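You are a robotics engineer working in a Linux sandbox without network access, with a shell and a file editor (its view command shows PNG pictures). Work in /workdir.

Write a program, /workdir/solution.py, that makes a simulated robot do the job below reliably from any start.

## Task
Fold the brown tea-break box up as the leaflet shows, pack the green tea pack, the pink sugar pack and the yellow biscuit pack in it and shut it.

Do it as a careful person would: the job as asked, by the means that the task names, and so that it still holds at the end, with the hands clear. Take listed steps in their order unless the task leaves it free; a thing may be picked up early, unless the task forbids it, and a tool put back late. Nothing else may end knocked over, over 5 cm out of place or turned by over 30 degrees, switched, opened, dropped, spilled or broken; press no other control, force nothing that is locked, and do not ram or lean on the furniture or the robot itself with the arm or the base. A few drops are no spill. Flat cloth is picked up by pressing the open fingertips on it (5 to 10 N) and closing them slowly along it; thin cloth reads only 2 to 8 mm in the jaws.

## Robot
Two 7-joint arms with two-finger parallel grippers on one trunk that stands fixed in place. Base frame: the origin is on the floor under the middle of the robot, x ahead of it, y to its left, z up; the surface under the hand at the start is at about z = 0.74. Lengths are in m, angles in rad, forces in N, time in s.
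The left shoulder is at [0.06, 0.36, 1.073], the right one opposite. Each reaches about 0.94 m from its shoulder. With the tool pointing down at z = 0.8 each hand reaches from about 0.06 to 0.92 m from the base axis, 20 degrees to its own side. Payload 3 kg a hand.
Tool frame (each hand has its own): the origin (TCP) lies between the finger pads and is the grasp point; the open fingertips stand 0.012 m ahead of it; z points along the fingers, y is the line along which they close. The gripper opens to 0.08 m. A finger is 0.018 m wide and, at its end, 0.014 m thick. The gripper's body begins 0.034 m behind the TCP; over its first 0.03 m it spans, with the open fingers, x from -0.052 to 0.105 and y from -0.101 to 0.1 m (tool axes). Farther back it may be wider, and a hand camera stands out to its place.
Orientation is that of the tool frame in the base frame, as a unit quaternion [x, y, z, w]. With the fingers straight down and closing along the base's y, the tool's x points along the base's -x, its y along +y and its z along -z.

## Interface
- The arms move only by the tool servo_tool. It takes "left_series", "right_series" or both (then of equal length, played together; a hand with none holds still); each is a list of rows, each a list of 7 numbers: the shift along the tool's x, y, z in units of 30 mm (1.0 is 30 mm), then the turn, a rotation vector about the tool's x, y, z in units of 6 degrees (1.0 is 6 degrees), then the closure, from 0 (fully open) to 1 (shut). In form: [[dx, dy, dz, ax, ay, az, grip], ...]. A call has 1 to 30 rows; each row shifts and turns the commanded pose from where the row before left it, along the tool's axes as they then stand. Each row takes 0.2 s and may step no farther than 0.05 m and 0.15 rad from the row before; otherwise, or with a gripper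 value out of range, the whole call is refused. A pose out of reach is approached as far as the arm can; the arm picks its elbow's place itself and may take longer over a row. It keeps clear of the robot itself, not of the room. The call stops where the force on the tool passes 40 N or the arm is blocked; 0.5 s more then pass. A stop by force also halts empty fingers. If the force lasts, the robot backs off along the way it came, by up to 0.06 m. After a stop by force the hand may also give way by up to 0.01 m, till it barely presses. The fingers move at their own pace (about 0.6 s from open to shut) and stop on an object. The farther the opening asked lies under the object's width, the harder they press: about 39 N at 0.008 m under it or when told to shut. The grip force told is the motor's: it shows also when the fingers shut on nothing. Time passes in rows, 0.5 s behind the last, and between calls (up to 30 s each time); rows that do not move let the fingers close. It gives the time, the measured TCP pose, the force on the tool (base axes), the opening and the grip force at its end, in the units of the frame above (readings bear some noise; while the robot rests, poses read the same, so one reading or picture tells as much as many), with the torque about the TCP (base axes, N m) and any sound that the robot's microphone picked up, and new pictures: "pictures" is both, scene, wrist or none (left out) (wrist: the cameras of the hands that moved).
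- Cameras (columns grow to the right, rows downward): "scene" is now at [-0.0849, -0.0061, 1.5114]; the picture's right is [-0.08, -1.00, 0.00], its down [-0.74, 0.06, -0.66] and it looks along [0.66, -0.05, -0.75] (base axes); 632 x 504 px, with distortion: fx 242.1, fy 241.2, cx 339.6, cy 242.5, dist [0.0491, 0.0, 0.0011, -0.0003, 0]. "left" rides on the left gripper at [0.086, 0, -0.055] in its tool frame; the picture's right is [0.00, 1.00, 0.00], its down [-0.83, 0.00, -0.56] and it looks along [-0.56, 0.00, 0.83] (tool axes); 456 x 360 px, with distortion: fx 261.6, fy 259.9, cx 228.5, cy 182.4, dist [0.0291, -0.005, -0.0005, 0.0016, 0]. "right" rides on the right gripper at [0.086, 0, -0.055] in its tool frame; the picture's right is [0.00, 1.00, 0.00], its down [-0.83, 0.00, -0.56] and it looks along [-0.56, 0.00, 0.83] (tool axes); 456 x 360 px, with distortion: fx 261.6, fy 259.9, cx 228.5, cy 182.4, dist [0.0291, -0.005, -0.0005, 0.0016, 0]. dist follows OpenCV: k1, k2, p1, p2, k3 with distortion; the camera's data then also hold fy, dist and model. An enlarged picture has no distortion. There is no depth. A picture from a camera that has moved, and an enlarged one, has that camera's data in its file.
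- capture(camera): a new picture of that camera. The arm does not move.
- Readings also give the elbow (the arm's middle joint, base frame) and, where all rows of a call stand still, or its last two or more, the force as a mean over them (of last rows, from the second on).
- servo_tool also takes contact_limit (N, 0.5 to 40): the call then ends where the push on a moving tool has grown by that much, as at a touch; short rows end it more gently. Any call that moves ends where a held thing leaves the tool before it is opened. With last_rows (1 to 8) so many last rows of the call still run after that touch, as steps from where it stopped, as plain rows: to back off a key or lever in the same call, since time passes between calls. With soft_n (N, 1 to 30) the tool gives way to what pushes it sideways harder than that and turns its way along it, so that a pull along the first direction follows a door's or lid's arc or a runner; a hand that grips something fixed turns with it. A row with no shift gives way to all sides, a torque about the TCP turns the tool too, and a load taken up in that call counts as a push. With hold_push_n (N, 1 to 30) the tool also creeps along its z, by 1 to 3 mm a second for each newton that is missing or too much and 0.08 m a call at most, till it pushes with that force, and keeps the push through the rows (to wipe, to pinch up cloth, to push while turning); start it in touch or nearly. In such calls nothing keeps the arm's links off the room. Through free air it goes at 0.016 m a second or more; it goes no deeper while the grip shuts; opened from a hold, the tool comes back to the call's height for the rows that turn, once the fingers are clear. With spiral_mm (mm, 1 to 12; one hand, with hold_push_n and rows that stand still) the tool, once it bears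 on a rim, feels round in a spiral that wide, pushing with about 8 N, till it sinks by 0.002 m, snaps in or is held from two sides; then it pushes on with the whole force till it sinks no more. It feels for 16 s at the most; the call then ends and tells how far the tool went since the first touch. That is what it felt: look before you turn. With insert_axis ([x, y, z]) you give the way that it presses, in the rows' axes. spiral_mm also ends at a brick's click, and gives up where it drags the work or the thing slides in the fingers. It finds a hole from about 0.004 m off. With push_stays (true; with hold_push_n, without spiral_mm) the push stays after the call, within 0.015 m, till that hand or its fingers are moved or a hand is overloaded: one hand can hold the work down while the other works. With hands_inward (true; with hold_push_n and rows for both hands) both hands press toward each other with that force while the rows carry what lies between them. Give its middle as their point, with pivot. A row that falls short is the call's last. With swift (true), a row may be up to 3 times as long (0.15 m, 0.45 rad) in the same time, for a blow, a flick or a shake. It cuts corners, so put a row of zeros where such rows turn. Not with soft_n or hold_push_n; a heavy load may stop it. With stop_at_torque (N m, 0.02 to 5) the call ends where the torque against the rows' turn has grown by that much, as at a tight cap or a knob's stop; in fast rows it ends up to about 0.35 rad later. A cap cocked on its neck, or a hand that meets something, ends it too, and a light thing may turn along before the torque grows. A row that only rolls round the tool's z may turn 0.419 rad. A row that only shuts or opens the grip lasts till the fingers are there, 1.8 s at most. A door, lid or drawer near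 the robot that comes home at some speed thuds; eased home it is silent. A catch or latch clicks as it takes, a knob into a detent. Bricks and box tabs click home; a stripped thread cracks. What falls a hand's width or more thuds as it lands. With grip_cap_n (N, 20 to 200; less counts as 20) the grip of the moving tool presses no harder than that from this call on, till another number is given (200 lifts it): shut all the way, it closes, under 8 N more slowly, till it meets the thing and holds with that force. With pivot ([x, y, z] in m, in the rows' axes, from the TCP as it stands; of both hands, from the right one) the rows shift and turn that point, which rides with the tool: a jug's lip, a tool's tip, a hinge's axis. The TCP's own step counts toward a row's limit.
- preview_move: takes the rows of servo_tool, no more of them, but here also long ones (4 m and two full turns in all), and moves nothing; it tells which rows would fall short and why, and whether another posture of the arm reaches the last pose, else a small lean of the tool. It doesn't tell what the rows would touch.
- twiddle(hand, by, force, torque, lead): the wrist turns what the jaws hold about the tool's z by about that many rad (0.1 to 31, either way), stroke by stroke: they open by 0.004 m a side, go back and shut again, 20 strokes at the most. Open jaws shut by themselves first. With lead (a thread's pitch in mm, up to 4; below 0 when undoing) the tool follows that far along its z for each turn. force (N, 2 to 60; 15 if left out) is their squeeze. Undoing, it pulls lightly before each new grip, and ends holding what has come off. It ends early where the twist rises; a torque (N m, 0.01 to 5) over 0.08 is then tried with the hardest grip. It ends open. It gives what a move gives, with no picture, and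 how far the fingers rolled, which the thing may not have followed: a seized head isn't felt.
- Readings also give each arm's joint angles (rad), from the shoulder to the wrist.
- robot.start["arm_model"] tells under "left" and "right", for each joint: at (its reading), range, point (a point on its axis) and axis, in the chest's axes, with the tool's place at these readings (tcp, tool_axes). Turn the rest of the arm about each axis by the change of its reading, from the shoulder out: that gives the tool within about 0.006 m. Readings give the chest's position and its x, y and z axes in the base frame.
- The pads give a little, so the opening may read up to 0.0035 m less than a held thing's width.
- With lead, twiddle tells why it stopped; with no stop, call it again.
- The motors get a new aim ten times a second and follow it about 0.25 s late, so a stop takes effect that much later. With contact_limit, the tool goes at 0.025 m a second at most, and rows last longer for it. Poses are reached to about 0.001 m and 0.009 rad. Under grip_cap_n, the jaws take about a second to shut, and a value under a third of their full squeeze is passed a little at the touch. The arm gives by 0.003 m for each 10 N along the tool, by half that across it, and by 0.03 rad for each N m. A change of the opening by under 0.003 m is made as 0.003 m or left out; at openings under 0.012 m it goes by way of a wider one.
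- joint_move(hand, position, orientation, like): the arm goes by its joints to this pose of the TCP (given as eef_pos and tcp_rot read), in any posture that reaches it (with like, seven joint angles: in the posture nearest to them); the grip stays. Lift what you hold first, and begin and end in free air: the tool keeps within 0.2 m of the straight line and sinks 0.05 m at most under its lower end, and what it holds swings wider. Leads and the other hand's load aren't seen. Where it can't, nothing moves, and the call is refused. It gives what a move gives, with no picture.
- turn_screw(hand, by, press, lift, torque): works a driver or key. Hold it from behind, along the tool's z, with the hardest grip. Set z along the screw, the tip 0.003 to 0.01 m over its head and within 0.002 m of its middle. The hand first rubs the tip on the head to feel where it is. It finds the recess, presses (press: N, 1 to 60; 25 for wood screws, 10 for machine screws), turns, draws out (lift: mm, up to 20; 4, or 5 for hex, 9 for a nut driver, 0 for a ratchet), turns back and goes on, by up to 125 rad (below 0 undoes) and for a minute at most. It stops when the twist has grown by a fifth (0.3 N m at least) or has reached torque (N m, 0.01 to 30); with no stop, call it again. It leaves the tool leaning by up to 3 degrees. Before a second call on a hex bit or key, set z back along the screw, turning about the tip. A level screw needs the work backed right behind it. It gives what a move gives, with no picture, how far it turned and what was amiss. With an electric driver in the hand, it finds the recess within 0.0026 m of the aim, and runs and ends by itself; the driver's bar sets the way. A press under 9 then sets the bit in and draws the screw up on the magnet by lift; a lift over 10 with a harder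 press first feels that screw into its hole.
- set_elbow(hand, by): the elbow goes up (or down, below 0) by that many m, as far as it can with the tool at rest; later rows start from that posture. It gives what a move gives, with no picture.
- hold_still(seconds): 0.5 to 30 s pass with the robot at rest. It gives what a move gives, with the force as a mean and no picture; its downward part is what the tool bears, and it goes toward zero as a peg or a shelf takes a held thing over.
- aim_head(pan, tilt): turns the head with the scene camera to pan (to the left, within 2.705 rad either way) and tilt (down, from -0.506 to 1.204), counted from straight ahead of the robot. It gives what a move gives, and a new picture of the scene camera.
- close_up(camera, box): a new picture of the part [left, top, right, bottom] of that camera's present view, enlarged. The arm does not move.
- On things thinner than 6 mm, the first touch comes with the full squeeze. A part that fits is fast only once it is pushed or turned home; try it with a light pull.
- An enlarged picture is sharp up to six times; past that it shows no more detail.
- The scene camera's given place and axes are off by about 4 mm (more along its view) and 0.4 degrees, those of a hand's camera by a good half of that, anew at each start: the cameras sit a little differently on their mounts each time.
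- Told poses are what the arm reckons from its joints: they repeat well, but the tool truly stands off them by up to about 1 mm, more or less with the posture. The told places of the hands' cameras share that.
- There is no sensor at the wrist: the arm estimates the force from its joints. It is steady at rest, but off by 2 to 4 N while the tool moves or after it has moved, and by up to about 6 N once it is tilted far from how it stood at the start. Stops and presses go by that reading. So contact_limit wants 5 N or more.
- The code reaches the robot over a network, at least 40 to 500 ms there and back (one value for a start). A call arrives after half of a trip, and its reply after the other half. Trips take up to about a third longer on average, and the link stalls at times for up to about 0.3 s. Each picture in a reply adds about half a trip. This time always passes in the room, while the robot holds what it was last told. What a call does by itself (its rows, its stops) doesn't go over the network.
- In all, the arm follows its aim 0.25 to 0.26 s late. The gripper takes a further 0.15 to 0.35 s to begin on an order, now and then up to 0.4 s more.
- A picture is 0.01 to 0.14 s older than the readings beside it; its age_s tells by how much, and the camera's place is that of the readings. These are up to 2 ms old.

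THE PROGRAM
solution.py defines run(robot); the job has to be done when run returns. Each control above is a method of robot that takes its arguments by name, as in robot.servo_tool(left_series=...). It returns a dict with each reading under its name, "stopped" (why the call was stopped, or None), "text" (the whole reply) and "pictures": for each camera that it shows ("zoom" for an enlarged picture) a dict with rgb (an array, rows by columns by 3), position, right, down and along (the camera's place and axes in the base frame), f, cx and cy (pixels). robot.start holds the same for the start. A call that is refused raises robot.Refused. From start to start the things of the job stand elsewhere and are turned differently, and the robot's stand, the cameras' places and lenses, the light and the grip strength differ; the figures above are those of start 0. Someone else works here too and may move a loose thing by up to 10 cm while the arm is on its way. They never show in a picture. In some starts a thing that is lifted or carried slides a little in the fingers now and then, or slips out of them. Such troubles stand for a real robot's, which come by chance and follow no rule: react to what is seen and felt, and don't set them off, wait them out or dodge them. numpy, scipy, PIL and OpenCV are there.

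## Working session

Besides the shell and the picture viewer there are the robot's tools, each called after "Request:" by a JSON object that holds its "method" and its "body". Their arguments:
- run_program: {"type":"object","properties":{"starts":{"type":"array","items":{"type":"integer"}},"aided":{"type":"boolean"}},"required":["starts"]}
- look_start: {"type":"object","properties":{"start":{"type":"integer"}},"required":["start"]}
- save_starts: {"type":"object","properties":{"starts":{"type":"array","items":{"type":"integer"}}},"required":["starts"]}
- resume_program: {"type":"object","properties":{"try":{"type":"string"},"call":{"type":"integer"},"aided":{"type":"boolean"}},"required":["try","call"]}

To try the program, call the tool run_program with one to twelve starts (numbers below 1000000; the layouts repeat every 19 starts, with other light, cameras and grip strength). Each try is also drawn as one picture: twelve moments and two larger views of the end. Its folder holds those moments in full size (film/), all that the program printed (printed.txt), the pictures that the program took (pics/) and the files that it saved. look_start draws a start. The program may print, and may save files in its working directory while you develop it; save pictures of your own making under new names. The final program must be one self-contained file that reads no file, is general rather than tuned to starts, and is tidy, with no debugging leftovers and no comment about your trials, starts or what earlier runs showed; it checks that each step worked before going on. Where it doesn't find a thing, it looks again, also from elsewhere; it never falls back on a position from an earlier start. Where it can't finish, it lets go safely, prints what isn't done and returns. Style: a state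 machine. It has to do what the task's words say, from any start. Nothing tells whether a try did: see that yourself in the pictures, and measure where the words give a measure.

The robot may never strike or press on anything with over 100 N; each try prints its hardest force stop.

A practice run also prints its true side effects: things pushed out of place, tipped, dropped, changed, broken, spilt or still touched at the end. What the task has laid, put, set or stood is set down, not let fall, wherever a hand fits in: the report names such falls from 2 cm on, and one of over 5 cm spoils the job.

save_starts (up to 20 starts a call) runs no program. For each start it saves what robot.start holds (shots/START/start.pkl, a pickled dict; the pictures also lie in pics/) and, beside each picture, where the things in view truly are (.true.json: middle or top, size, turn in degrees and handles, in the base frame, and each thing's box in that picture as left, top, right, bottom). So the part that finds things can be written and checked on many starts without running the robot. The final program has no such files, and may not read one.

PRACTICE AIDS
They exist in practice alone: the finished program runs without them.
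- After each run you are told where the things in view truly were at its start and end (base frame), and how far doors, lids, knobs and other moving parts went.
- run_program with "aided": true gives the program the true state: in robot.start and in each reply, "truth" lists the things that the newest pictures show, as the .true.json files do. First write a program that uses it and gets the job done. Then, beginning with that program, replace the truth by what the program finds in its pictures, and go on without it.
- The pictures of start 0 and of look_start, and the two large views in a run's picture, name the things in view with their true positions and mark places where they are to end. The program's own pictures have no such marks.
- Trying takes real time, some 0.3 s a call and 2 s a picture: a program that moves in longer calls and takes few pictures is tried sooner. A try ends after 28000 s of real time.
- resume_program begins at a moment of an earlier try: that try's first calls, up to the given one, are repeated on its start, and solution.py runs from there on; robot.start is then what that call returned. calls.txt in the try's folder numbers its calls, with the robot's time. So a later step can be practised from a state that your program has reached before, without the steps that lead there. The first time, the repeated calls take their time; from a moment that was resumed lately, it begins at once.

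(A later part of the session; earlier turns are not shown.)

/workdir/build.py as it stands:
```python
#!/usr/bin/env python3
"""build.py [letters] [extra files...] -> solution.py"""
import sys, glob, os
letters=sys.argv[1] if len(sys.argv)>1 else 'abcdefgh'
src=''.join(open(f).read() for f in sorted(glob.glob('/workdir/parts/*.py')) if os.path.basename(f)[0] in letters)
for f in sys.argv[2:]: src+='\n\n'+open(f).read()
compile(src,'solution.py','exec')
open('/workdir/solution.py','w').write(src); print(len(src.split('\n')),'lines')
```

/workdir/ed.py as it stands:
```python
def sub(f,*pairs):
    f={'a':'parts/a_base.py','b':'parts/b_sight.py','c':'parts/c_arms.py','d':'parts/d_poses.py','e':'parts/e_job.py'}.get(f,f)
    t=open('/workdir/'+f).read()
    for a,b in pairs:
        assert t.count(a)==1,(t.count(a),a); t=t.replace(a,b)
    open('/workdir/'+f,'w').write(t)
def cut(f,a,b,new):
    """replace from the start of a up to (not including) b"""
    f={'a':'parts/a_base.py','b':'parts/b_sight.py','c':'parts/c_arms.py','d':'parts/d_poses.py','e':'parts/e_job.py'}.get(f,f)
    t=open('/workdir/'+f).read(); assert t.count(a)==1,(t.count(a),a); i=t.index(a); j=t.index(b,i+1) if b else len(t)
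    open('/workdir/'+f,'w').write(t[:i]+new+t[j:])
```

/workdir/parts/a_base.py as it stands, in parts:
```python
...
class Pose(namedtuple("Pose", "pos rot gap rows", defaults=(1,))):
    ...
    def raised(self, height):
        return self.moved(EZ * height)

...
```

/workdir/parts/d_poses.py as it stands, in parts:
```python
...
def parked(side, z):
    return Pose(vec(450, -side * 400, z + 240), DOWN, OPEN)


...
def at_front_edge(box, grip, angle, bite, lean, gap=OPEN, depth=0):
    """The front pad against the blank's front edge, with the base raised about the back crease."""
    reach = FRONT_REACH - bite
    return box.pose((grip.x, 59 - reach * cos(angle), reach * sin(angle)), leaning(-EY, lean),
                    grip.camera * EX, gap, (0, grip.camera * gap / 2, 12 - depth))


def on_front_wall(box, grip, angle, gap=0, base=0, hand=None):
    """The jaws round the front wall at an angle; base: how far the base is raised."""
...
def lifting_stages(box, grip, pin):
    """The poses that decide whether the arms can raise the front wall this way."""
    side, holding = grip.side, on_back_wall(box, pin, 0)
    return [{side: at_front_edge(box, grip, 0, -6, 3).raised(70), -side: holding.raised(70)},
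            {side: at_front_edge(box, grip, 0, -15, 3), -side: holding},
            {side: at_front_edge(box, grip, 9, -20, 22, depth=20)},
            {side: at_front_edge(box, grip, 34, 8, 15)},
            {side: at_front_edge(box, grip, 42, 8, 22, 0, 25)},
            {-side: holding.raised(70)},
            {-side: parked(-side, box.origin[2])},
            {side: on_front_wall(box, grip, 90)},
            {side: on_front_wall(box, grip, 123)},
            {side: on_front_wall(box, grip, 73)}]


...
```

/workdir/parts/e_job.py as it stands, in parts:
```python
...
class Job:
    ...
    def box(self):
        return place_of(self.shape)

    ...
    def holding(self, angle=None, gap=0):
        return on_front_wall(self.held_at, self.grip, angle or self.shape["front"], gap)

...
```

```bash
cd /workdir; python3 - <<'E'
from ed import *
sub('d',("""            {side: at_front_edge(box, grip, 0, -15, 3), -side: holding},
            {side: at_front_edge(box, grip, 9, -20, 22, depth=20)},
            {side: at_front_edge(box, grip, 34, 8, 15)},
            {side: at_front_edge(box, grip, 42, 8, 22, 0, 25)},
            {-side: holding.raised(70)},
            {-side: parked(-side, box.origin[2])},
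""","""            {side: at_front_edge(box, grip, 0, -6, 3), -side: holding},
            {side: at_front_edge(box, grip, 32, 8, 16)},
            {side: at_front_edge(box, grip, 12, -15, 20)},
            {side: at_front_edge(box, grip, 9, -11, 20, depth=20)},
            {side: at_front_edge(box, grip, 24, 0, 21, depth=22)},
            {side: at_front_edge(box, grip, 39, 3, 22, depth=25)},
            {side: at_front_edge(box, grip, 39, 6, 22, 0, 25)},
            {-side: holding.raised(70)},
            {-side: parked(-side, box.origin[2])},
            {side: on_front_wall(box, grip, 72, base=30)},
            {side: on_front_wall(box, grip, 88, base=15)},
"""))
E
cat > cfg.py <<'E'
STOP=None
VERBOSE=0
E
python3 kin.py 9 18 4 PLACE_BLANK; ./build.py abcde devtail.py
```

```text
9 end PLACE_BLANK t=88 calls=40
18 end PLACE_BLANK t=72 calls=31
4 FRONT_WALL TROUBLE the arms cannot both reach the blank clear_table:1304>park:1100J {'left': array([-0.45, -0.36,  0.36,  2.69,  0.17,  0.8 , -0.23]), 'right': array([-0.2 , -0.34,  0.11,  2.69,  0.05,  0.79, -0.14])}
4 end FRONT_WALL t=22 calls=10
1773 lines
```

Request:
{"method": "run_program", "body": {"starts": [0,2,4,9,12,17], "aided": true}}

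```text
start 0: the program ran to its end; ended at 76 s after 55 calls; force stops 0; side effects: tea mailer back is still touched; picture: runs/079_start0/film.png
truly, at the start (base frame, m): brown tea-break box middle [0.573, 0.054, 0.741], turned -91.0 degrees; green tea pack middle [0.779, 0.271, 0.749], turned 152.0 degrees; brown tea-break box inside top [0.577, 0.054, 0.743], turned -91.0 degrees; pink sugar pack middle [0.674, -0.353, 0.748], turned 28.0 degrees; yellow biscuit pack middle [0.517, -0.256, 0.749], turned -128.0 degrees; brown tea-break box left front ear middle [0.486, 0.181, 0.741], turned to -0.0 degrees (shut 90.0, open 0.0); brown tea-break box right inner wall middle [0.57, -0.15, 0.741], turned to 0.0 degrees (shut 90.0, open 0.0); brown tea-break box left outer wall middle [0.575, 0.189, 0.741], turned to -0.0 degrees (shut 90.0, open 0.0); brown tea-break box left wall top middle [0.576, 0.224, 0.741], turned to 0.0 degrees (shut 90.0, open 0.0); brown tea-break box left inner wall middle [0.576, 0.258, 0.741], turned to 0.0 degrees (shut 90.0, open 0.0); brown tea-break box front wall middle [0.483, 0.055, 0.741], turned to 0.0 degrees (shut 90.0, open 0.0); brown tea-break box right wall top middle [0.57, -0.116, 0.741], turned to 0.0 degrees (shut 90.0, open 0.0); brown tea-break box right outer wall middle [0.571, -0.081, 0.741], turned to -0.0 degrees (shut 90.0, open 0.0); brown tea-break box left back ear middle [0.664, 0.178, 0.741], turned to 0.0 degrees (shut 90.0, open 0.0); brown tea-break box right back ear middle [0.66, -0.074, 0.741], turned to 0.0 degrees (shut 90.0, open 0.0); brown tea-break box right front ear middle [0.482, -0.071, 0.741], turned to -0.0 degrees (shut 90.0, open 0.0)
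truly, at the end (base frame, m): brown tea-break box middle [0.574, 0.053, 0.742], turned -91.0 degrees; green tea pack middle [0.779, 0.271, 0.749], turned 152.0 degrees; brown tea-break box inside top [0.578, 0.053, 0.743], turned -91.0 degrees; pink sugar pack middle [0.674, -0.353, 0.748], turned 28.0 degrees; yellow biscuit pack middle [0.518, -0.33, 0.749], turned -179.0 degrees; brown tea-break box back wall middle [0.665, 0.052, 0.741], turned to 0.0 degrees (shut 90.0, open 0.0); brown tea-break box lid middle [0.753, 0.051, 0.742], turned to 0.2 degrees (shut 90.0, open 0.0); brown tea-break box left back ear middle [0.664, 0.178, 0.742], turned to 0.0 degrees (shut 90.0, open 0.0); brown tea-break box front wall middle [0.484, 0.054, 0.742], turned to -0.0 degrees (shut 90.0, open 0.0); brown tea-break box left lid wing middle [0.755, 0.167, 0.742], turned to 0.1 degrees (shut 90.0, open 0.0); brown tea-break box right front ear middle [0.483, -0.072, 0.742], turned to -0.1 degrees (shut 90.0, open 0.0); brown tea-break box right back ear middle [0.662, -0.074, 0.742], turned to 0.0 degrees (shut 90.0, open 0.0); brown tea-break box left outer wall middle [0.575, 0.188, 0.742], turned to 0.0 degrees (shut 90.0, open 0.0); brown tea-break box right outer wall middle [0.573, -0.082, 0.742], turned to 0.0 degrees (shut 90.0, open 0.0); brown tea-break box right lid wing middle [0.753, -0.064, 0.742], turned to 0.0 degrees (shut 90.0, open 0.0); brown tea-break box right wall top middle [0.572, -0.117, 0.742], turned to -0.0 degrees (shut 90.0, open 0.0)
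truly, parts that move: brown tea-break box left front ear turns from 90 (shut) to 0 (open) degrees: -0 at the start, -0 to -0 on the way, -0 at the end; brown tea-break box right inner wall turns from 90 (shut) to 0 (open) degrees: 0 at the start, 0 to 0 on the way, 0 at the end; brown tea-break box left outer wall turns from 90 (shut) to 0 (open) degrees: -0 at the start, -0 to 0.1 on the way, 0 at the end; brown tea-break box left wall top turns from 90 (shut) to 0 (open) degrees: 0 at the start, 0 to 0 on the way, 0 at the end; brown tea-break box left inner wall turns from 90 (shut) to 0 (open) degrees: 0 at the start, 0 to 0 on the way, 0 at the end; brown tea-break box front wall turns from 90 (shut) to 0 (open) degrees: 0 at the start, 0 to 4.5 on the way, -0 at the end; brown tea-break box right wall top turns from 90 (shut) to 0 (open) degrees: 0 at the start, 0 to 0 on the way, -0 at the end; brown tea-break box right outer wall turns from 90 (shut) to 0 (open) degrees: -0 at the start, -0 to -0 on the way, 0 at the end

start 2: the program ran to its end; ended at 89 s after 59 calls; force stops 0; side effects: tea mailer back is still touched; picture: runs/079_start2/film.png
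truly, at the start (base frame, m): brown tea-break box middle [0.526, -0.035, 0.741], turned 116.0 degrees; green tea pack middle [0.789, 0.237, 0.749], turned 81.0 degrees; brown tea-break box inside top [0.522, -0.037, 0.743], turned 116.0 degrees; pink sugar pack middle [0.643, -0.342, 0.748], turned 58.0 degrees; yellow biscuit pack middle [0.472, -0.311, 0.749], turned 63.0 degrees; brown tea-break box right front ear middle [0.551, 0.117, 0.741], turned to -0.0 degrees (shut 90.0, open 0.0); brown tea-break box front wall middle [0.607, 0.004, 0.741], turned to 0.0 degrees (shut 90.0, open 0.0); brown tea-break box left lid wing middle [0.414, -0.217, 0.741], turned to 0.0 degrees (shut 90.0, open 0.0); brown tea-break box left back ear middle [0.5, -0.187, 0.741], turned to 0.0 degrees (shut 90.0, open 0.0); brown tea-break box right outer wall middle [0.467, 0.087, 0.741], turned to -0.0 degrees (shut 90.0, open 0.0); brown tea-break box right wall top middle [0.451, 0.118, 0.741], turned to 0.0 degrees (shut 90.0, open 0.0); brown tea-break box left inner wall middle [0.615, -0.219, 0.741], turned to 0.0 degrees (shut 90.0, open 0.0); brown tea-break box right inner wall middle [0.437, 0.149, 0.741], turned to 0.0 degrees (shut 90.0, open 0.0); brown tea-break box left front ear middle [0.661, -0.11, 0.741], turned to -0.0 degrees (shut 90.0, open 0.0); brown tea-break box left wall top middle [0.6, -0.188, 0.741], turned to 0.0 degrees (shut 90.0, open 0.0); brown tea-break box left outer wall middle [0.584, -0.156, 0.741], turned to -0.0 degrees (shut 90.0, open 0.0)
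truly, at the end (base frame, m): brown tea-break box middle [0.526, -0.034, 0.742], turned 116.0 degrees; green tea pack middle [0.789, 0.237, 0.749], turned 81.0 degrees; brown tea-break box inside top [0.522, -0.036, 0.744], turned 116.0 degrees; pink sugar pack middle [0.643, -0.342, 0.748], turned 58.0 degrees; yellow biscuit pack middle [0.478, -0.361, 0.749], turned 63.0 degrees; brown tea-break box back wall middle [0.444, -0.074, 0.741], turned to 0.8 degrees (shut 90.0, open 0.0); brown tea-break box lid middle [0.364, -0.113, 0.742], turned to 0.2 degrees (shut 90.0, open 0.0); brown tea-break box front wall middle [0.607, 0.006, 0.744], turned to -0.1 degrees (shut 90.0, open 0.0); brown tea-break box left back ear middle [0.501, -0.187, 0.742], turned to 0.1 degrees (shut 90.0, open 0.0); brown tea-break box right front ear middle [0.55, 0.119, 0.743], turned to -0.1 degrees (shut 90.0, open 0.0); brown tea-break box left lid wing middle [0.414, -0.217, 0.742], turned to 0.2 degrees (shut 90.0, open 0.0); brown tea-break box right back ear middle [0.39, 0.04, 0.742], turned to 0.1 degrees (shut 90.0, open 0.0); brown tea-break box left outer wall middle [0.585, -0.155, 0.742], turned to 0.1 degrees (shut 90.0, open 0.0); brown tea-break box right outer wall middle [0.466, 0.087, 0.742], turned to 0.0 degrees (shut 90.0, open 0.0); brown tea-break box right lid wing middle [0.313, -0.01, 0.742], turned to 0.1 degrees (shut 90.0, open 0.0); brown tea-break box right wall top middle [0.451, 0.119, 0.742], turned to -0.0 degrees (shut 90.0, open 0.0)
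truly, parts that move: brown tea-break box right front ear turns from 90 (shut) to 0 (open) degrees: -0 at the start, -0.1 to -0 on the way, -0.1 at the end; brown tea-break box front wall turns from 90 (shut) to 0 (open) degrees: 0 at the start, -0.1 to 7.1 on the way, -0.1 at the end; brown tea-break box left lid wing turns from 90 (shut) to 0 (open) degrees: 0 at the start, 0 to 0.2 on the way, 0.2 at the end; brown tea-break box left back ear turns from 90 (shut) to 0 (open) degrees: 0 at the start, 0 to 0.1 on the way, 0.1 at the end; brown tea-break box right outer wall turns from 90 (shut) to 0 (open) degrees: -0 at the start, -0 to 0.8 on the way, 0 at the end; brown tea-break box right wall top turns from 90 (shut) to 0 (open) degrees: 0 at the start, 0 to 0 on the way, -0 at the end; brown tea-break box left inner wall turns from 90 (shut) to 0 (open) degrees: 0 at the start, 0 to 0 on the way, 0 at the end; brown tea-break box right inner wall turns from 90 (shut) to 0 (open) degrees: 0 at the start, 0 to 0 on the way, 0 at the end

start 4: the program ran to its end; ended at 90 s after 59 calls; force stops 0; side effects: tea mailer back is still touched; picture: runs/079_start4/film.png
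truly, at the start (base frame, m): brown tea-break box middle [0.442, -0.062, 0.741], turned -64.0 degrees; green tea pack middle [0.605, 0.24, 0.749], turned 82.0 degrees; brown tea-break box inside top [0.446, -0.061, 0.743], turned -64.0 degrees; pink sugar pack middle [0.526, -0.414, 0.748], turned 31.0 degrees; yellow biscuit pack middle [0.403, -0.355, 0.749], turned -42.0 degrees; brown tea-break box left lid wing middle [0.554, 0.12, 0.741], turned to 0.0 degrees (shut 90.0, open 0.0); brown tea-break box tuck flap middle [0.681, 0.052, 0.741], turned to -0.0 degrees (shut 90.0, open 0.0); brown tea-break box lid middle [0.604, 0.015, 0.741], turned to -0.0 degrees (shut 90.0, open 0.0); brown tea-break box right front ear middle [0.416, -0.215, 0.741], turned to -0.0 degrees (shut 90.0, open 0.0); brown tea-break box right inner wall middle [0.531, -0.246, 0.741], turned to 0.0 degrees (shut 90.0, open 0.0); brown tea-break box right wall top middle [0.516, -0.216, 0.741], turned to 0.0 degrees (shut 90.0, open 0.0); brown tea-break box left back ear middle [0.468, 0.09, 0.741], turned to 0.0 degrees (shut 90.0, open 0.0); brown tea-break box right outer wall middle [0.501, -0.184, 0.741], turned to -0.0 degrees (shut 90.0, open 0.0); brown tea-break box back wall middle [0.524, -0.023, 0.741], turned to -0.0 degrees (shut 90.0, open 0.0); brown tea-break box right lid wing middle [0.654, -0.088, 0.741], turned to 0.0 degrees (shut 90.0, open 0.0); cup sign middle [0.616, 0.465, 0.795], turned -90.0 degrees
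truly, at the end (base frame, m): brown tea-break box middle [0.444, -0.064, 0.743], turned -64.0 degrees; green tea pack middle [0.641, 0.239, 0.749], turned 90.0 degrees; brown tea-break box inside top [0.447, -0.062, 0.744], turned -64.0 degrees; brown tea-break box back wall middle [0.525, -0.024, 0.741], turned to 1.0 degrees (shut 90.0, open 0.0); brown tea-break box lid middle [0.605, 0.015, 0.742], turned to 0.3 degrees (shut 90.0, open 0.0); brown tea-break box front wall middle [0.362, -0.103, 0.744], turned to -0.2 degrees (shut 90.0, open 0.0); brown tea-break box left back ear middle [0.469, 0.089, 0.742], turned to 0.1 degrees (shut 90.0, open 0.0); brown tea-break box right front ear middle [0.418, -0.216, 0.744], turned to -0.0 degrees (shut 90.0, open 0.0); brown tea-break box left lid wing middle [0.555, 0.119, 0.742], turned to 0.2 degrees (shut 90.0, open 0.0); brown tea-break box right back ear middle [0.579, -0.138, 0.742], turned to 0.1 degrees (shut 90.0, open 0.0); brown tea-break box right outer wall middle [0.503, -0.185, 0.743], turned to 0.0 degrees (shut 90.0, open 0.0); brown tea-break box left outer wall middle [0.385, 0.058, 0.743], turned to 0.1 degrees (shut 90.0, open 0.0); brown tea-break box right lid wing middle [0.656, -0.089, 0.742], turned to 0.1 degrees (shut 90.0, open 0.0); brown tea-break box tuck flap middle [0.682, 0.052, 0.742], turned to -0.0 degrees (shut 90.0, open 0.0); brown tea-break box left wall top middle [0.369, 0.089, 0.743], turned to -0.0 degrees (shut 90.0, open 0.0); brown tea-break box left front ear middle [0.308, 0.011, 0.744], turned to -0.0 degrees (shut 90.0, open 0.0)
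truly, parts that move: brown tea-break box left lid wing turns from 90 (shut) to 0 (open) degrees: 0 at the start, 0 to 0.2 on the way, 0.2 at the end; brown tea-break box tuck flap turns from 90 (shut) to 0 (open) degrees: -0 at the start, -0 to -0 on the way, -0 at the end; brown tea-break box lid turns from 90 (shut) to 0 (open) degrees: -0 at the start, -0 to 0.3 on the way, 0.3 at the end; brown tea-break box right front ear turns from 90 (shut) to 0 (open) degrees: -0 at the start, -0 to -0 on the way, -0 at the end; brown tea-break box right inner wall turns from 90 (shut) to 0 (open) degrees: 0 at the start, 0 to 0 on the way, 0 at the end; brown tea-break box right wall top turns from 90 (shut) to 0 (open) degrees: 0 at the start, 0 to 0 on the way, -0 at the end; brown tea-break box left back ear turns from 90 (shut) to 0 (open) degrees: 0 at the start, 0 to 0.1 on the way, 0.1 at the end; brown tea-break box right outer wall turns from 90 (shut) to 0 (open) degrees: -0 at the start, -0 to 0.3 on the way, 0 at the end

start 9: the program ran to its end; ended at 75 s after 53 calls; force stops 0; side effects: tea mailer back is still touched; picture: runs/079_start9/film.png
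truly, at the start (base frame, m): brown tea-break box middle [0.465, 0.035, 0.741], turned -118.0 degrees; green tea pack middle [0.514, 0.337, 0.749], turned 45.0 degrees; brown tea-break box inside top [0.468, 0.033, 0.743], turned -118.0 degrees; pink sugar pack middle [0.681, -0.283, 0.748], turned 160.0 degrees; yellow biscuit pack middle [0.434, -0.363, 0.749], turned 32.0 degrees; brown tea-break box left inner wall middle [0.562, 0.215, 0.741], turned to 0.0 degrees (shut 90.0, open 0.0); brown tea-break box left wall top middle [0.546, 0.184, 0.741], turned to 0.0 degrees (shut 90.0, open 0.0); brown tea-break box right lid wing middle [0.569, -0.152, 0.741], turned to 0.0 degrees (shut 90.0, open 0.0); brown tea-break box left outer wall middle [0.529, 0.154, 0.741], turned to -0.0 degrees (shut 90.0, open 0.0); brown tea-break box left front ear middle [0.446, 0.188, 0.741], turned to -0.0 degrees (shut 90.0, open 0.0); brown tea-break box right back ear middle [0.483, -0.118, 0.741], turned to 0.0 degrees (shut 90.0, open 0.0); brown tea-break box right inner wall middle [0.368, -0.145, 0.741], turned to 0.0 degrees (shut 90.0, open 0.0); brown tea-break box left back ear middle [0.603, 0.104, 0.741], turned to 0.0 degrees (shut 90.0, open 0.0); brown tea-break box right wall top middle [0.384, -0.115, 0.741], turned to 0.0 degrees (shut 90.0, open 0.0); brown tea-break box right outer wall middle [0.401, -0.084, 0.741], turned to -0.0 degrees (shut 90.0, open 0.0); brown tea-break box front wall middle [0.385, 0.078, 0.741], turned to 0.0 degrees (shut 90.0, open 0.0)
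truly, at the end (base frame, m): brown tea-break box middle [0.466, 0.036, 0.743], turned -119.0 degrees; brown tea-break box inside top [0.47, 0.034, 0.744], turned -119.0 degrees; pink sugar pack middle [0.681, -0.283, 0.748], turned 160.0 degrees; yellow biscuit pack middle [0.434, -0.363, 0.749], turned 32.0 degrees; brown tea-break box back wall middle [0.546, -0.008, 0.741], turned to 1.3 degrees (shut 90.0, open 0.0); brown tea-break box lid middle [0.624, -0.05, 0.742], turned to 0.2 degrees (shut 90.0, open 0.0); brown tea-break box right back ear middle [0.484, -0.118, 0.742], turned to 0.1 degrees (shut 90.0, open 0.0); brown tea-break box front wall middle [0.387, 0.079, 0.745], turned to -0.1 degrees (shut 90.0, open 0.0); brown tea-break box right lid wing middle [0.569, -0.152, 0.742], turned to 0.2 degrees (shut 90.0, open 0.0); brown tea-break box left front ear middle [0.449, 0.189, 0.745], turned to -0.1 degrees (shut 90.0, open 0.0); brown tea-break box left back ear middle [0.605, 0.104, 0.742], turned to 0.0 degrees (shut 90.0, open 0.0); brown tea-break box right outer wall middle [0.402, -0.083, 0.743], turned to 0.0 degrees (shut 90.0, open 0.0); brown tea-break box left outer wall middle [0.531, 0.154, 0.743], turned to 0.0 degrees (shut 90.0, open 0.0); brown tea-break box left lid wing middle [0.68, 0.051, 0.742], turned to 0.1 degrees (shut 90.0, open 0.0); brown tea-break box tuck flap middle [0.699, -0.091, 0.742], turned to -0.0 degrees (shut 90.0, open 0.0); brown tea-break box right wall top middle [0.385, -0.113, 0.743], turned to -0.0 degrees (shut 90.0, open 0.0)
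truly, parts that move: brown tea-break box left inner wall turns from 90 (shut) to 0 (open) degrees: 0 at the start, 0 to 0 on the way, 0 at the end; brown tea-break box left wall top turns from 90 (shut) to 0 (open) degrees: 0 at the start, 0 to 0 on the way, -0 at the end; brown tea-break box right lid wing turns from 90 (shut) to 0 (open) degrees: 0 at the start, 0 to 0.2 on the way, 0.2 at the end; brown tea-break box left outer wall turns from 90 (shut) to 0 (open) degrees: -0 at the start, -0 to 0.2 on the way, 0 at the end; brown tea-break box left front ear turns from 90 (shut) to 0 (open) degrees: -0 at the start, -0.1 to -0 on the way, -0.1 at the end; brown tea-break box right back ear turns from 90 (shut) to 0 (open) degrees: 0 at the start, 0 to 0.1 on the way, 0.1 at the end; brown tea-break box right inner wall turns from 90 (shut) to 0 (open) degrees: 0 at the start, 0 to 0 on the way, 0 at the end; brown tea-break box left back ear turns from 90 (shut) to 0 (open) degrees: 0 at the start, 0 to 0 on the way, 0 at the end

start 12: the program ran to its end; ended at 372 s after 196 calls; force stops 0; side effects: tea mailer front is still touched; tea mailer left side is still touched; tea mailer left inner is still touched; picture: runs/079_start12/film.png
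truly, at the start (base frame, m): brown tea-break box middle [0.427, -0.145, 0.741], turned -127.0 degrees; green tea pack middle [0.666, 0.224, 0.749], turned 97.0 degrees; brown tea-break box inside top [0.43, -0.147, 0.743], turned -127.0 degrees; pink sugar pack middle [0.526, -0.462, 0.748], turned 160.0 degrees; yellow biscuit pack middle [0.399, -0.417, 0.749], turned 112.0 degrees; brown tea-break box left inner wall middle [0.551, 0.017, 0.741], turned to 0.0 degrees (shut 90.0, open 0.0); brown tea-break box left wall top middle [0.53, -0.01, 0.741], turned to 0.0 degrees (shut 90.0, open 0.0); brown tea-break box left outer wall middle [0.509, -0.037, 0.741], turned to -0.0 degrees (shut 90.0, open 0.0); brown tea-break box left front ear middle [0.433, 0.01, 0.741], turned to -0.0 degrees (shut 90.0, open 0.0); brown tea-break box left back ear middle [0.574, -0.099, 0.741], turned to 0.0 degrees (shut 90.0, open 0.0); brown tea-break box right lid wing middle [0.5, -0.346, 0.741], turned to 0.0 degrees (shut 90.0, open 0.0); brown tea-break box right back ear middle [0.421, -0.299, 0.741], turned to 0.0 degrees (shut 90.0, open 0.0); brown tea-break box front wall middle [0.355, -0.09, 0.741], turned to 0.0 degrees (shut 90.0, open 0.0); brown tea-break box left lid wing middle [0.64, -0.163, 0.741], turned to 0.0 degrees (shut 90.0, open 0.0); brown tea-break box back wall middle [0.499, -0.2, 0.741], turned to -0.0 degrees (shut 90.0, open 0.0); brown tea-break box lid middle [0.569, -0.254, 0.741], turned to -0.0 degrees (shut 90.0, open 0.0)
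truly, at the end (base frame, m): brown tea-break box middle [0.506, -0.05, 0.741], turned -90.0 degrees; brown tea-break box inside top [0.51, -0.05, 0.743], turned -90.0 degrees; pink sugar pack middle [0.526, -0.462, 0.748], turned 160.0 degrees; yellow biscuit pack middle [0.399, -0.417, 0.749], turned 112.0 degrees; brown tea-break box left front ear middle [0.473, 0.05, 0.772], turned to 89.5 degrees (shut 90.0, open 0.0); brown tea-break box left inner wall middle [0.506, 0.046, 0.775], turned to 103.3 degrees (shut 90.0, open 0.0); brown tea-break box left outer wall middle [0.506, 0.053, 0.773], turned to 90.0 degrees (shut 90.0, open 0.0); brown tea-break box left wall top middle [0.506, 0.049, 0.805], turned to 77.0 degrees (shut 90.0, open 0.0); brown tea-break box right front ear middle [0.473, -0.152, 0.772], turned to 86.1 degrees (shut 90.0, open 0.0); brown tea-break box left back ear middle [0.54, 0.05, 0.773], turned to 89.6 degrees (shut 90.0, open 0.0); brown tea-break box front wall middle [0.446, -0.05, 0.773], turned to 89.8 degrees (shut 90.0, open 0.0); brown tea-break box right outer wall middle [0.506, -0.185, 0.742], turned to 0.1 degrees (shut 90.0, open 0.0); brown tea-break box right back ear middle [0.54, -0.152, 0.773], turned to 85.9 degrees (shut 90.0, open 0.0); brown tea-break box right wall top middle [0.506, -0.22, 0.742], turned to 1.0 degrees (shut 90.0, open 0.0); brown tea-break box back wall middle [0.566, -0.05, 0.773], turned to 87.0 degrees (shut 90.0, open 0.0); brown tea-break box right inner wall middle [0.506, -0.255, 0.742], turned to 0.1 degrees (shut 90.0, open 0.0)
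truly, parts that move: brown tea-break box left inner wall turns from 90 (shut) to 0 (open) degrees: 0 at the start, -0.1 to 108.4 on the way, 103.3 at the end; brown tea-break box left wall top turns from 90 (shut) to 0 (open) degrees: 0 at the start, -0.7 to 98.1 on the way, 77 at the end; brown tea-break box left outer wall turns from 90 (shut) to 0 (open) degrees: -0 at the start, -1.4 to 90.1 on the way, 90 at the end; brown tea-break box left front ear turns from 90 (shut) to 0 (open) degrees: -0 at the start, -0 to 150.9 on the way, 89.5 at the end; brown tea-break box left back ear turns from 90 (shut) to 0 (open) degrees: 0 at the start, -69.6 to 146.7 on the way, 89.6 at the end; brown tea-break box right lid wing turns from 90 (shut) to 0 (open) degrees: 0 at the start, 0 to 7.2 on the way, 0.9 at the end; brown tea-break box right back ear turns from 90 (shut) to 0 (open) degrees: 0 at the start, -69.6 to 148 on the way, 85.9 at the end; brown tea-break box front wall turns from 90 (shut) to 0 (open) degrees: 0 at the start, -0.4 to 119.4 on the way, 89.8 at the end

start 17: the program ran to its end; ended at 99 s after 69 calls; force stops 0; side effects: tea mailer back is still touched; picture: runs/079_start17/film.png
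truly, at the start (base frame, m): brown tea-break box middle [0.382, 0.026, 0.741], turned -92.0 degrees; green tea pack middle [0.502, 0.293, 0.749], turned -153.0 degrees; brown tea-break box inside top [0.386, 0.026, 0.743], turned -92.0 degrees; pink sugar pack middle [0.486, -0.276, 0.748], turned -145.0 degrees; yellow biscuit pack middle [0.618, -0.251, 0.749], turned -9.0 degrees; brown tea-break box left lid wing middle [0.566, 0.135, 0.741], turned to 0.0 degrees (shut 90.0, open 0.0); brown tea-break box left back ear middle [0.475, 0.149, 0.741], turned to 0.0 degrees (shut 90.0, open 0.0); brown tea-break box right lid wing middle [0.558, -0.096, 0.741], turned to 0.0 degrees (shut 90.0, open 0.0); brown tea-break box right back ear middle [0.467, -0.103, 0.741], turned to 0.0 degrees (shut 90.0, open 0.0); brown tea-break box lid middle [0.561, 0.02, 0.741], turned to -0.0 degrees (shut 90.0, open 0.0); box leaflet middle [0.817, -0.066, 0.873], turned -91.0 degrees; brown tea-break box tuck flap middle [0.646, 0.017, 0.741], turned to -0.0 degrees (shut 90.0, open 0.0); brown tea-break box left wall top middle [0.388, 0.196, 0.741], turned to 0.0 degrees (shut 90.0, open 0.0); brown tea-break box left outer wall middle [0.386, 0.161, 0.741], turned to -0.0 degrees (shut 90.0, open 0.0); brown tea-break box left inner wall middle [0.389, 0.23, 0.741], turned to 0.0 degrees (shut 90.0, open 0.0); brown tea-break box back wall middle [0.472, 0.023, 0.741], turned to -0.0 degrees (shut 90.0, open 0.0)
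truly, at the end (base frame, m): brown tea-break box middle [0.383, 0.025, 0.742], turned -92.0 degrees; green tea pack middle [0.499, 0.338, 0.749], turned -180.0 degrees; brown tea-break box inside top [0.387, 0.025, 0.744], turned -92.0 degrees; yellow biscuit pack middle [0.618, -0.251, 0.749], turned -9.0 degrees; brown tea-break box back wall middle [0.473, 0.023, 0.741], turned to 0.9 degrees (shut 90.0, open 0.0); brown tea-break box lid middle [0.562, 0.02, 0.742], turned to 0.2 degrees (shut 90.0, open 0.0); brown tea-break box left back ear middle [0.476, 0.149, 0.742], turned to 0.1 degrees (shut 90.0, open 0.0); brown tea-break box front wall middle [0.292, 0.028, 0.744], turned to -0.4 degrees (shut 90.0, open 0.0); brown tea-break box left lid wing middle [0.566, 0.135, 0.742], turned to 0.2 degrees (shut 90.0, open 0.0); brown tea-break box right front ear middle [0.29, -0.098, 0.744], turned to -0.1 degrees (shut 90.0, open 0.0); brown tea-break box right back ear middle [0.468, -0.103, 0.742], turned to 0.0 degrees (shut 90.0, open 0.0); brown tea-break box left outer wall middle [0.387, 0.16, 0.742], turned to 0.0 degrees (shut 90.0, open 0.0); brown tea-break box right outer wall middle [0.378, -0.11, 0.742], turned to 0.0 degrees (shut 90.0, open 0.0); brown tea-break box right lid wing middle [0.559, -0.095, 0.742], turned to 0.1 degrees (shut 90.0, open 0.0); brown tea-break box left wall top middle [0.388, 0.195, 0.742], turned to -0.0 degrees (shut 90.0, open 0.0); brown tea-break box left front ear middle [0.297, 0.154, 0.744], turned to -0.1 degrees (shut 90.0, open 0.0)
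truly, parts that move: brown tea-break box left lid wing turns from 90 (shut) to 0 (open) degrees: 0 at the start, 0 to 0.2 on the way, 0.2 at the end; brown tea-break box left back ear turns from 90 (shut) to 0 (open) degrees: 0 at the start, 0 to 0.1 on the way, 0.1 at the end; brown tea-break box right lid wing turns from 90 (shut) to 0 (open) degrees: 0 at the start, 0 to 0.1 on the way, 0.1 at the end; brown tea-break box right back ear turns from 90 (shut) to 0 (open) degrees: 0 at the start, 0 to 0 on the way, 0 at the end; brown tea-break box lid turns from 90 (shut) to 0 (open) degrees: -0 at the start, -0 to 0.2 on the way, 0.2 at the end; brown tea-break box tuck flap turns from 90 (shut) to 0 (open) degrees: -0 at the start, -0 to -0 on the way, -0 at the end; brown tea-break box left wall top turns from 90 (shut) to 0 (open) degrees: 0 at the start, 0 to 0 on the way, -0 at the end; brown tea-break box left outer wall turns from 90 (shut) to 0 (open) degrees: -0 at the start, -0 to 0.6 on the way, 0 at the end
```

```bash
cd /workdir; for d in $(ls -d runs/* | tail -6); do echo == $d; grep -v "look\|slip " $d/log.txt | cut -c1-220; done
```

```text
== runs/079_start0
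[0] t=0 SURVEY (elbow 0.00, Fmax 0)
  far 922.0 z 740.0 [ 2.9  4.6  2.2 -0.1 -0.1 -0.3] [ 2.4  1.6 -1.2 -0.3 -0.   0.1] [ 0.  -2.5  2.8  0.1 -0.1  0. ] p(678,-353)(4,0) y(520,-255)(3,1) g(783,275)(4,4)
[15] t=25 CLEAR_TABLE (elbow -0.41, Fmax 3)
[29] t=50 FRONT_WALL (elbow -0.36, Fmax 3)
   preview: right: row 1, 2, 3, 4, 5, 6, 7, 8, 9 (row 1: the arm is stretched; short by 0.02 m and 0.017 rad; another posture of the arm reaches the last pose)
  [52] TROUBLE Trouble the front edge slipped off the finger @ step:1650 front_wall:1337
    truth (574,53,-91,0)
[55] t=75 END FRONT_WALL real 113 (elbow -0.26, Fmax 14)
== runs/079_start12
[0] t=0 SURVEY (elbow 0.00, Fmax 0)
  far 720.0 z 740.0 [-5.3  6.3 -3.8  0.4  0.1  0.3] [ 0.9  1.3  1.6 -0.2 -0.   0.1] [2.2 1.  2.9 0.  0.1 0.3] p(528,-462)(2,0) y(402,-415)(3,2) g(672,226)(6,2)
[15] t=24 CLEAR_TABLE (elbow -0.36, Fmax 2)
[15] t=24 FRONT_WALL (elbow 0.00, Fmax 0)
[56] t=93 PLACE_BLANK (elbow -0.36, Fmax 25)
[71] t=117 PLACE_BLANK (elbow -0.35, Fmax 2)
[72] t=117 BACK_WALL (elbow 0.00, Fmax 0)
[103] t=196 EARS (elbow -0.35, Fmax 31)
[134] t=259 EARS (elbow -0.35, Fmax 17)
[170] t=335 EARS (elbow -0.35, Fmax 19)
[170] t=335 SIDE_WALLS (elbow 0.00, Fmax 0)
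  [193] TROUBLE Stopped an arm fell short by 15 mm, 1 degrees @ step:1650 side_walls:1503
    truth F=90 B=87 lO=90 lT=77 lI=104 lBe=90 lFe=90 rBe=86 rFe=86 (506,-50,-90,0)
[196] t=371 END SIDE_WALLS real 837 (elbow -0.31, Fmax 36)
== runs/079_start17
[0] t=0 SURVEY (elbow 0.00, Fmax 0)
  far 720.0 z 740.0 [-0.6  4.8 -0.2  0.1  0.2  0.2] [-0.9  1.1  2.9 -0.1 -0.1  0.2] [ 2.8 -1.4  2.1  0.   0.   0.2] p(488,-276)(2,0) y(620,-250)(2,1) g(505,296)(3,3)
[15] t=25 CLEAR_TABLE (elbow -0.35, Fmax 3)
[43] t=71 FRONT_WALL (elbow -0.36, Fmax 3)
  [66] TROUBLE Trouble the front edge slipped off the finger @ step:1650 front_wall:1337
    truth (383,25,-92,1)
[69] t=98 END FRONT_WALL real 144 (elbow -0.28, Fmax 19)
== runs/079_start2
[0] t=0 SURVEY (elbow 0.00, Fmax 0)
  far 818.0 z 740.0 [-2.3  1.2  0.7  0.2 -0.2  0.3] [-1.5 -0.6 -2.8 -0.1 -0.1 -0. ] [-0.5 -0.3 -0.5  0.  -0.1  0.1] p(645,-341)(2,1) y(473,-310)(1,1) g(793,239)(4,2)
[15] t=25 CLEAR_TABLE (elbow -0.35, Fmax 3)
[29] t=49 FRONT_WALL (elbow -0.37, Fmax 2)
  [56] TROUBLE Trouble the front wall is not between the fingers @ step:1650 front_wall:1348
    truth (526,-34,116,1)
[59] t=88 END FRONT_WALL real 138 (elbow -0.28, Fmax 24)
== runs/079_start4
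[0] t=0 SURVEY (elbow 0.00, Fmax 0)
  far 752.0 z 740.0 [  2.7   5.9 -10.5  -0.3  -0.1  -0.3] [-0.5  1.5 -0.5  0.   0.2 -0.4] [ 1.5  1.5  0.5 -0.2  0.3 -0.3] p(531,-413)(5,1) y(408,-354)(5,1) g(607,243)(2,3)
[15] t=24 CLEAR_TABLE (elbow -0.36, Fmax 3)
[29] t=49 FRONT_WALL (elbow -0.35, Fmax 3)
  [56] TROUBLE Trouble the front wall is not between the fingers @ step:1650 front_wall:1348
    truth (444,-64,-64,1)
[59] t=89 END FRONT_WALL real 132 (elbow -0.31, Fmax 21)
== runs/079_start9
[0] t=0 SURVEY (elbow 0.00, Fmax 0)
  far 800.0 z 740.0 [-4.5 -0.   6.2  0.1 -0.2  0.1] [-0.3 -0.2  1.  -0.2  0.  -0.2] [ 0.1  0.8  3.5  0.1  0.1 -0. ] p(686,-283)(5,0) y(438,-363)(4,-0) g(515,340)(1,3)
[15] t=24 CLEAR_TABLE (elbow -0.35, Fmax 3)
[29] t=48 FRONT_WALL (elbow -0.34, Fmax 3)
  [50] TROUBLE Trouble the front edge slipped off the finger @ step:1650 front_wall:1337
    truth (466,36,-119,1)
[53] t=74 END FRONT_WALL real 109 (elbow -0.29, Fmax 20)
```

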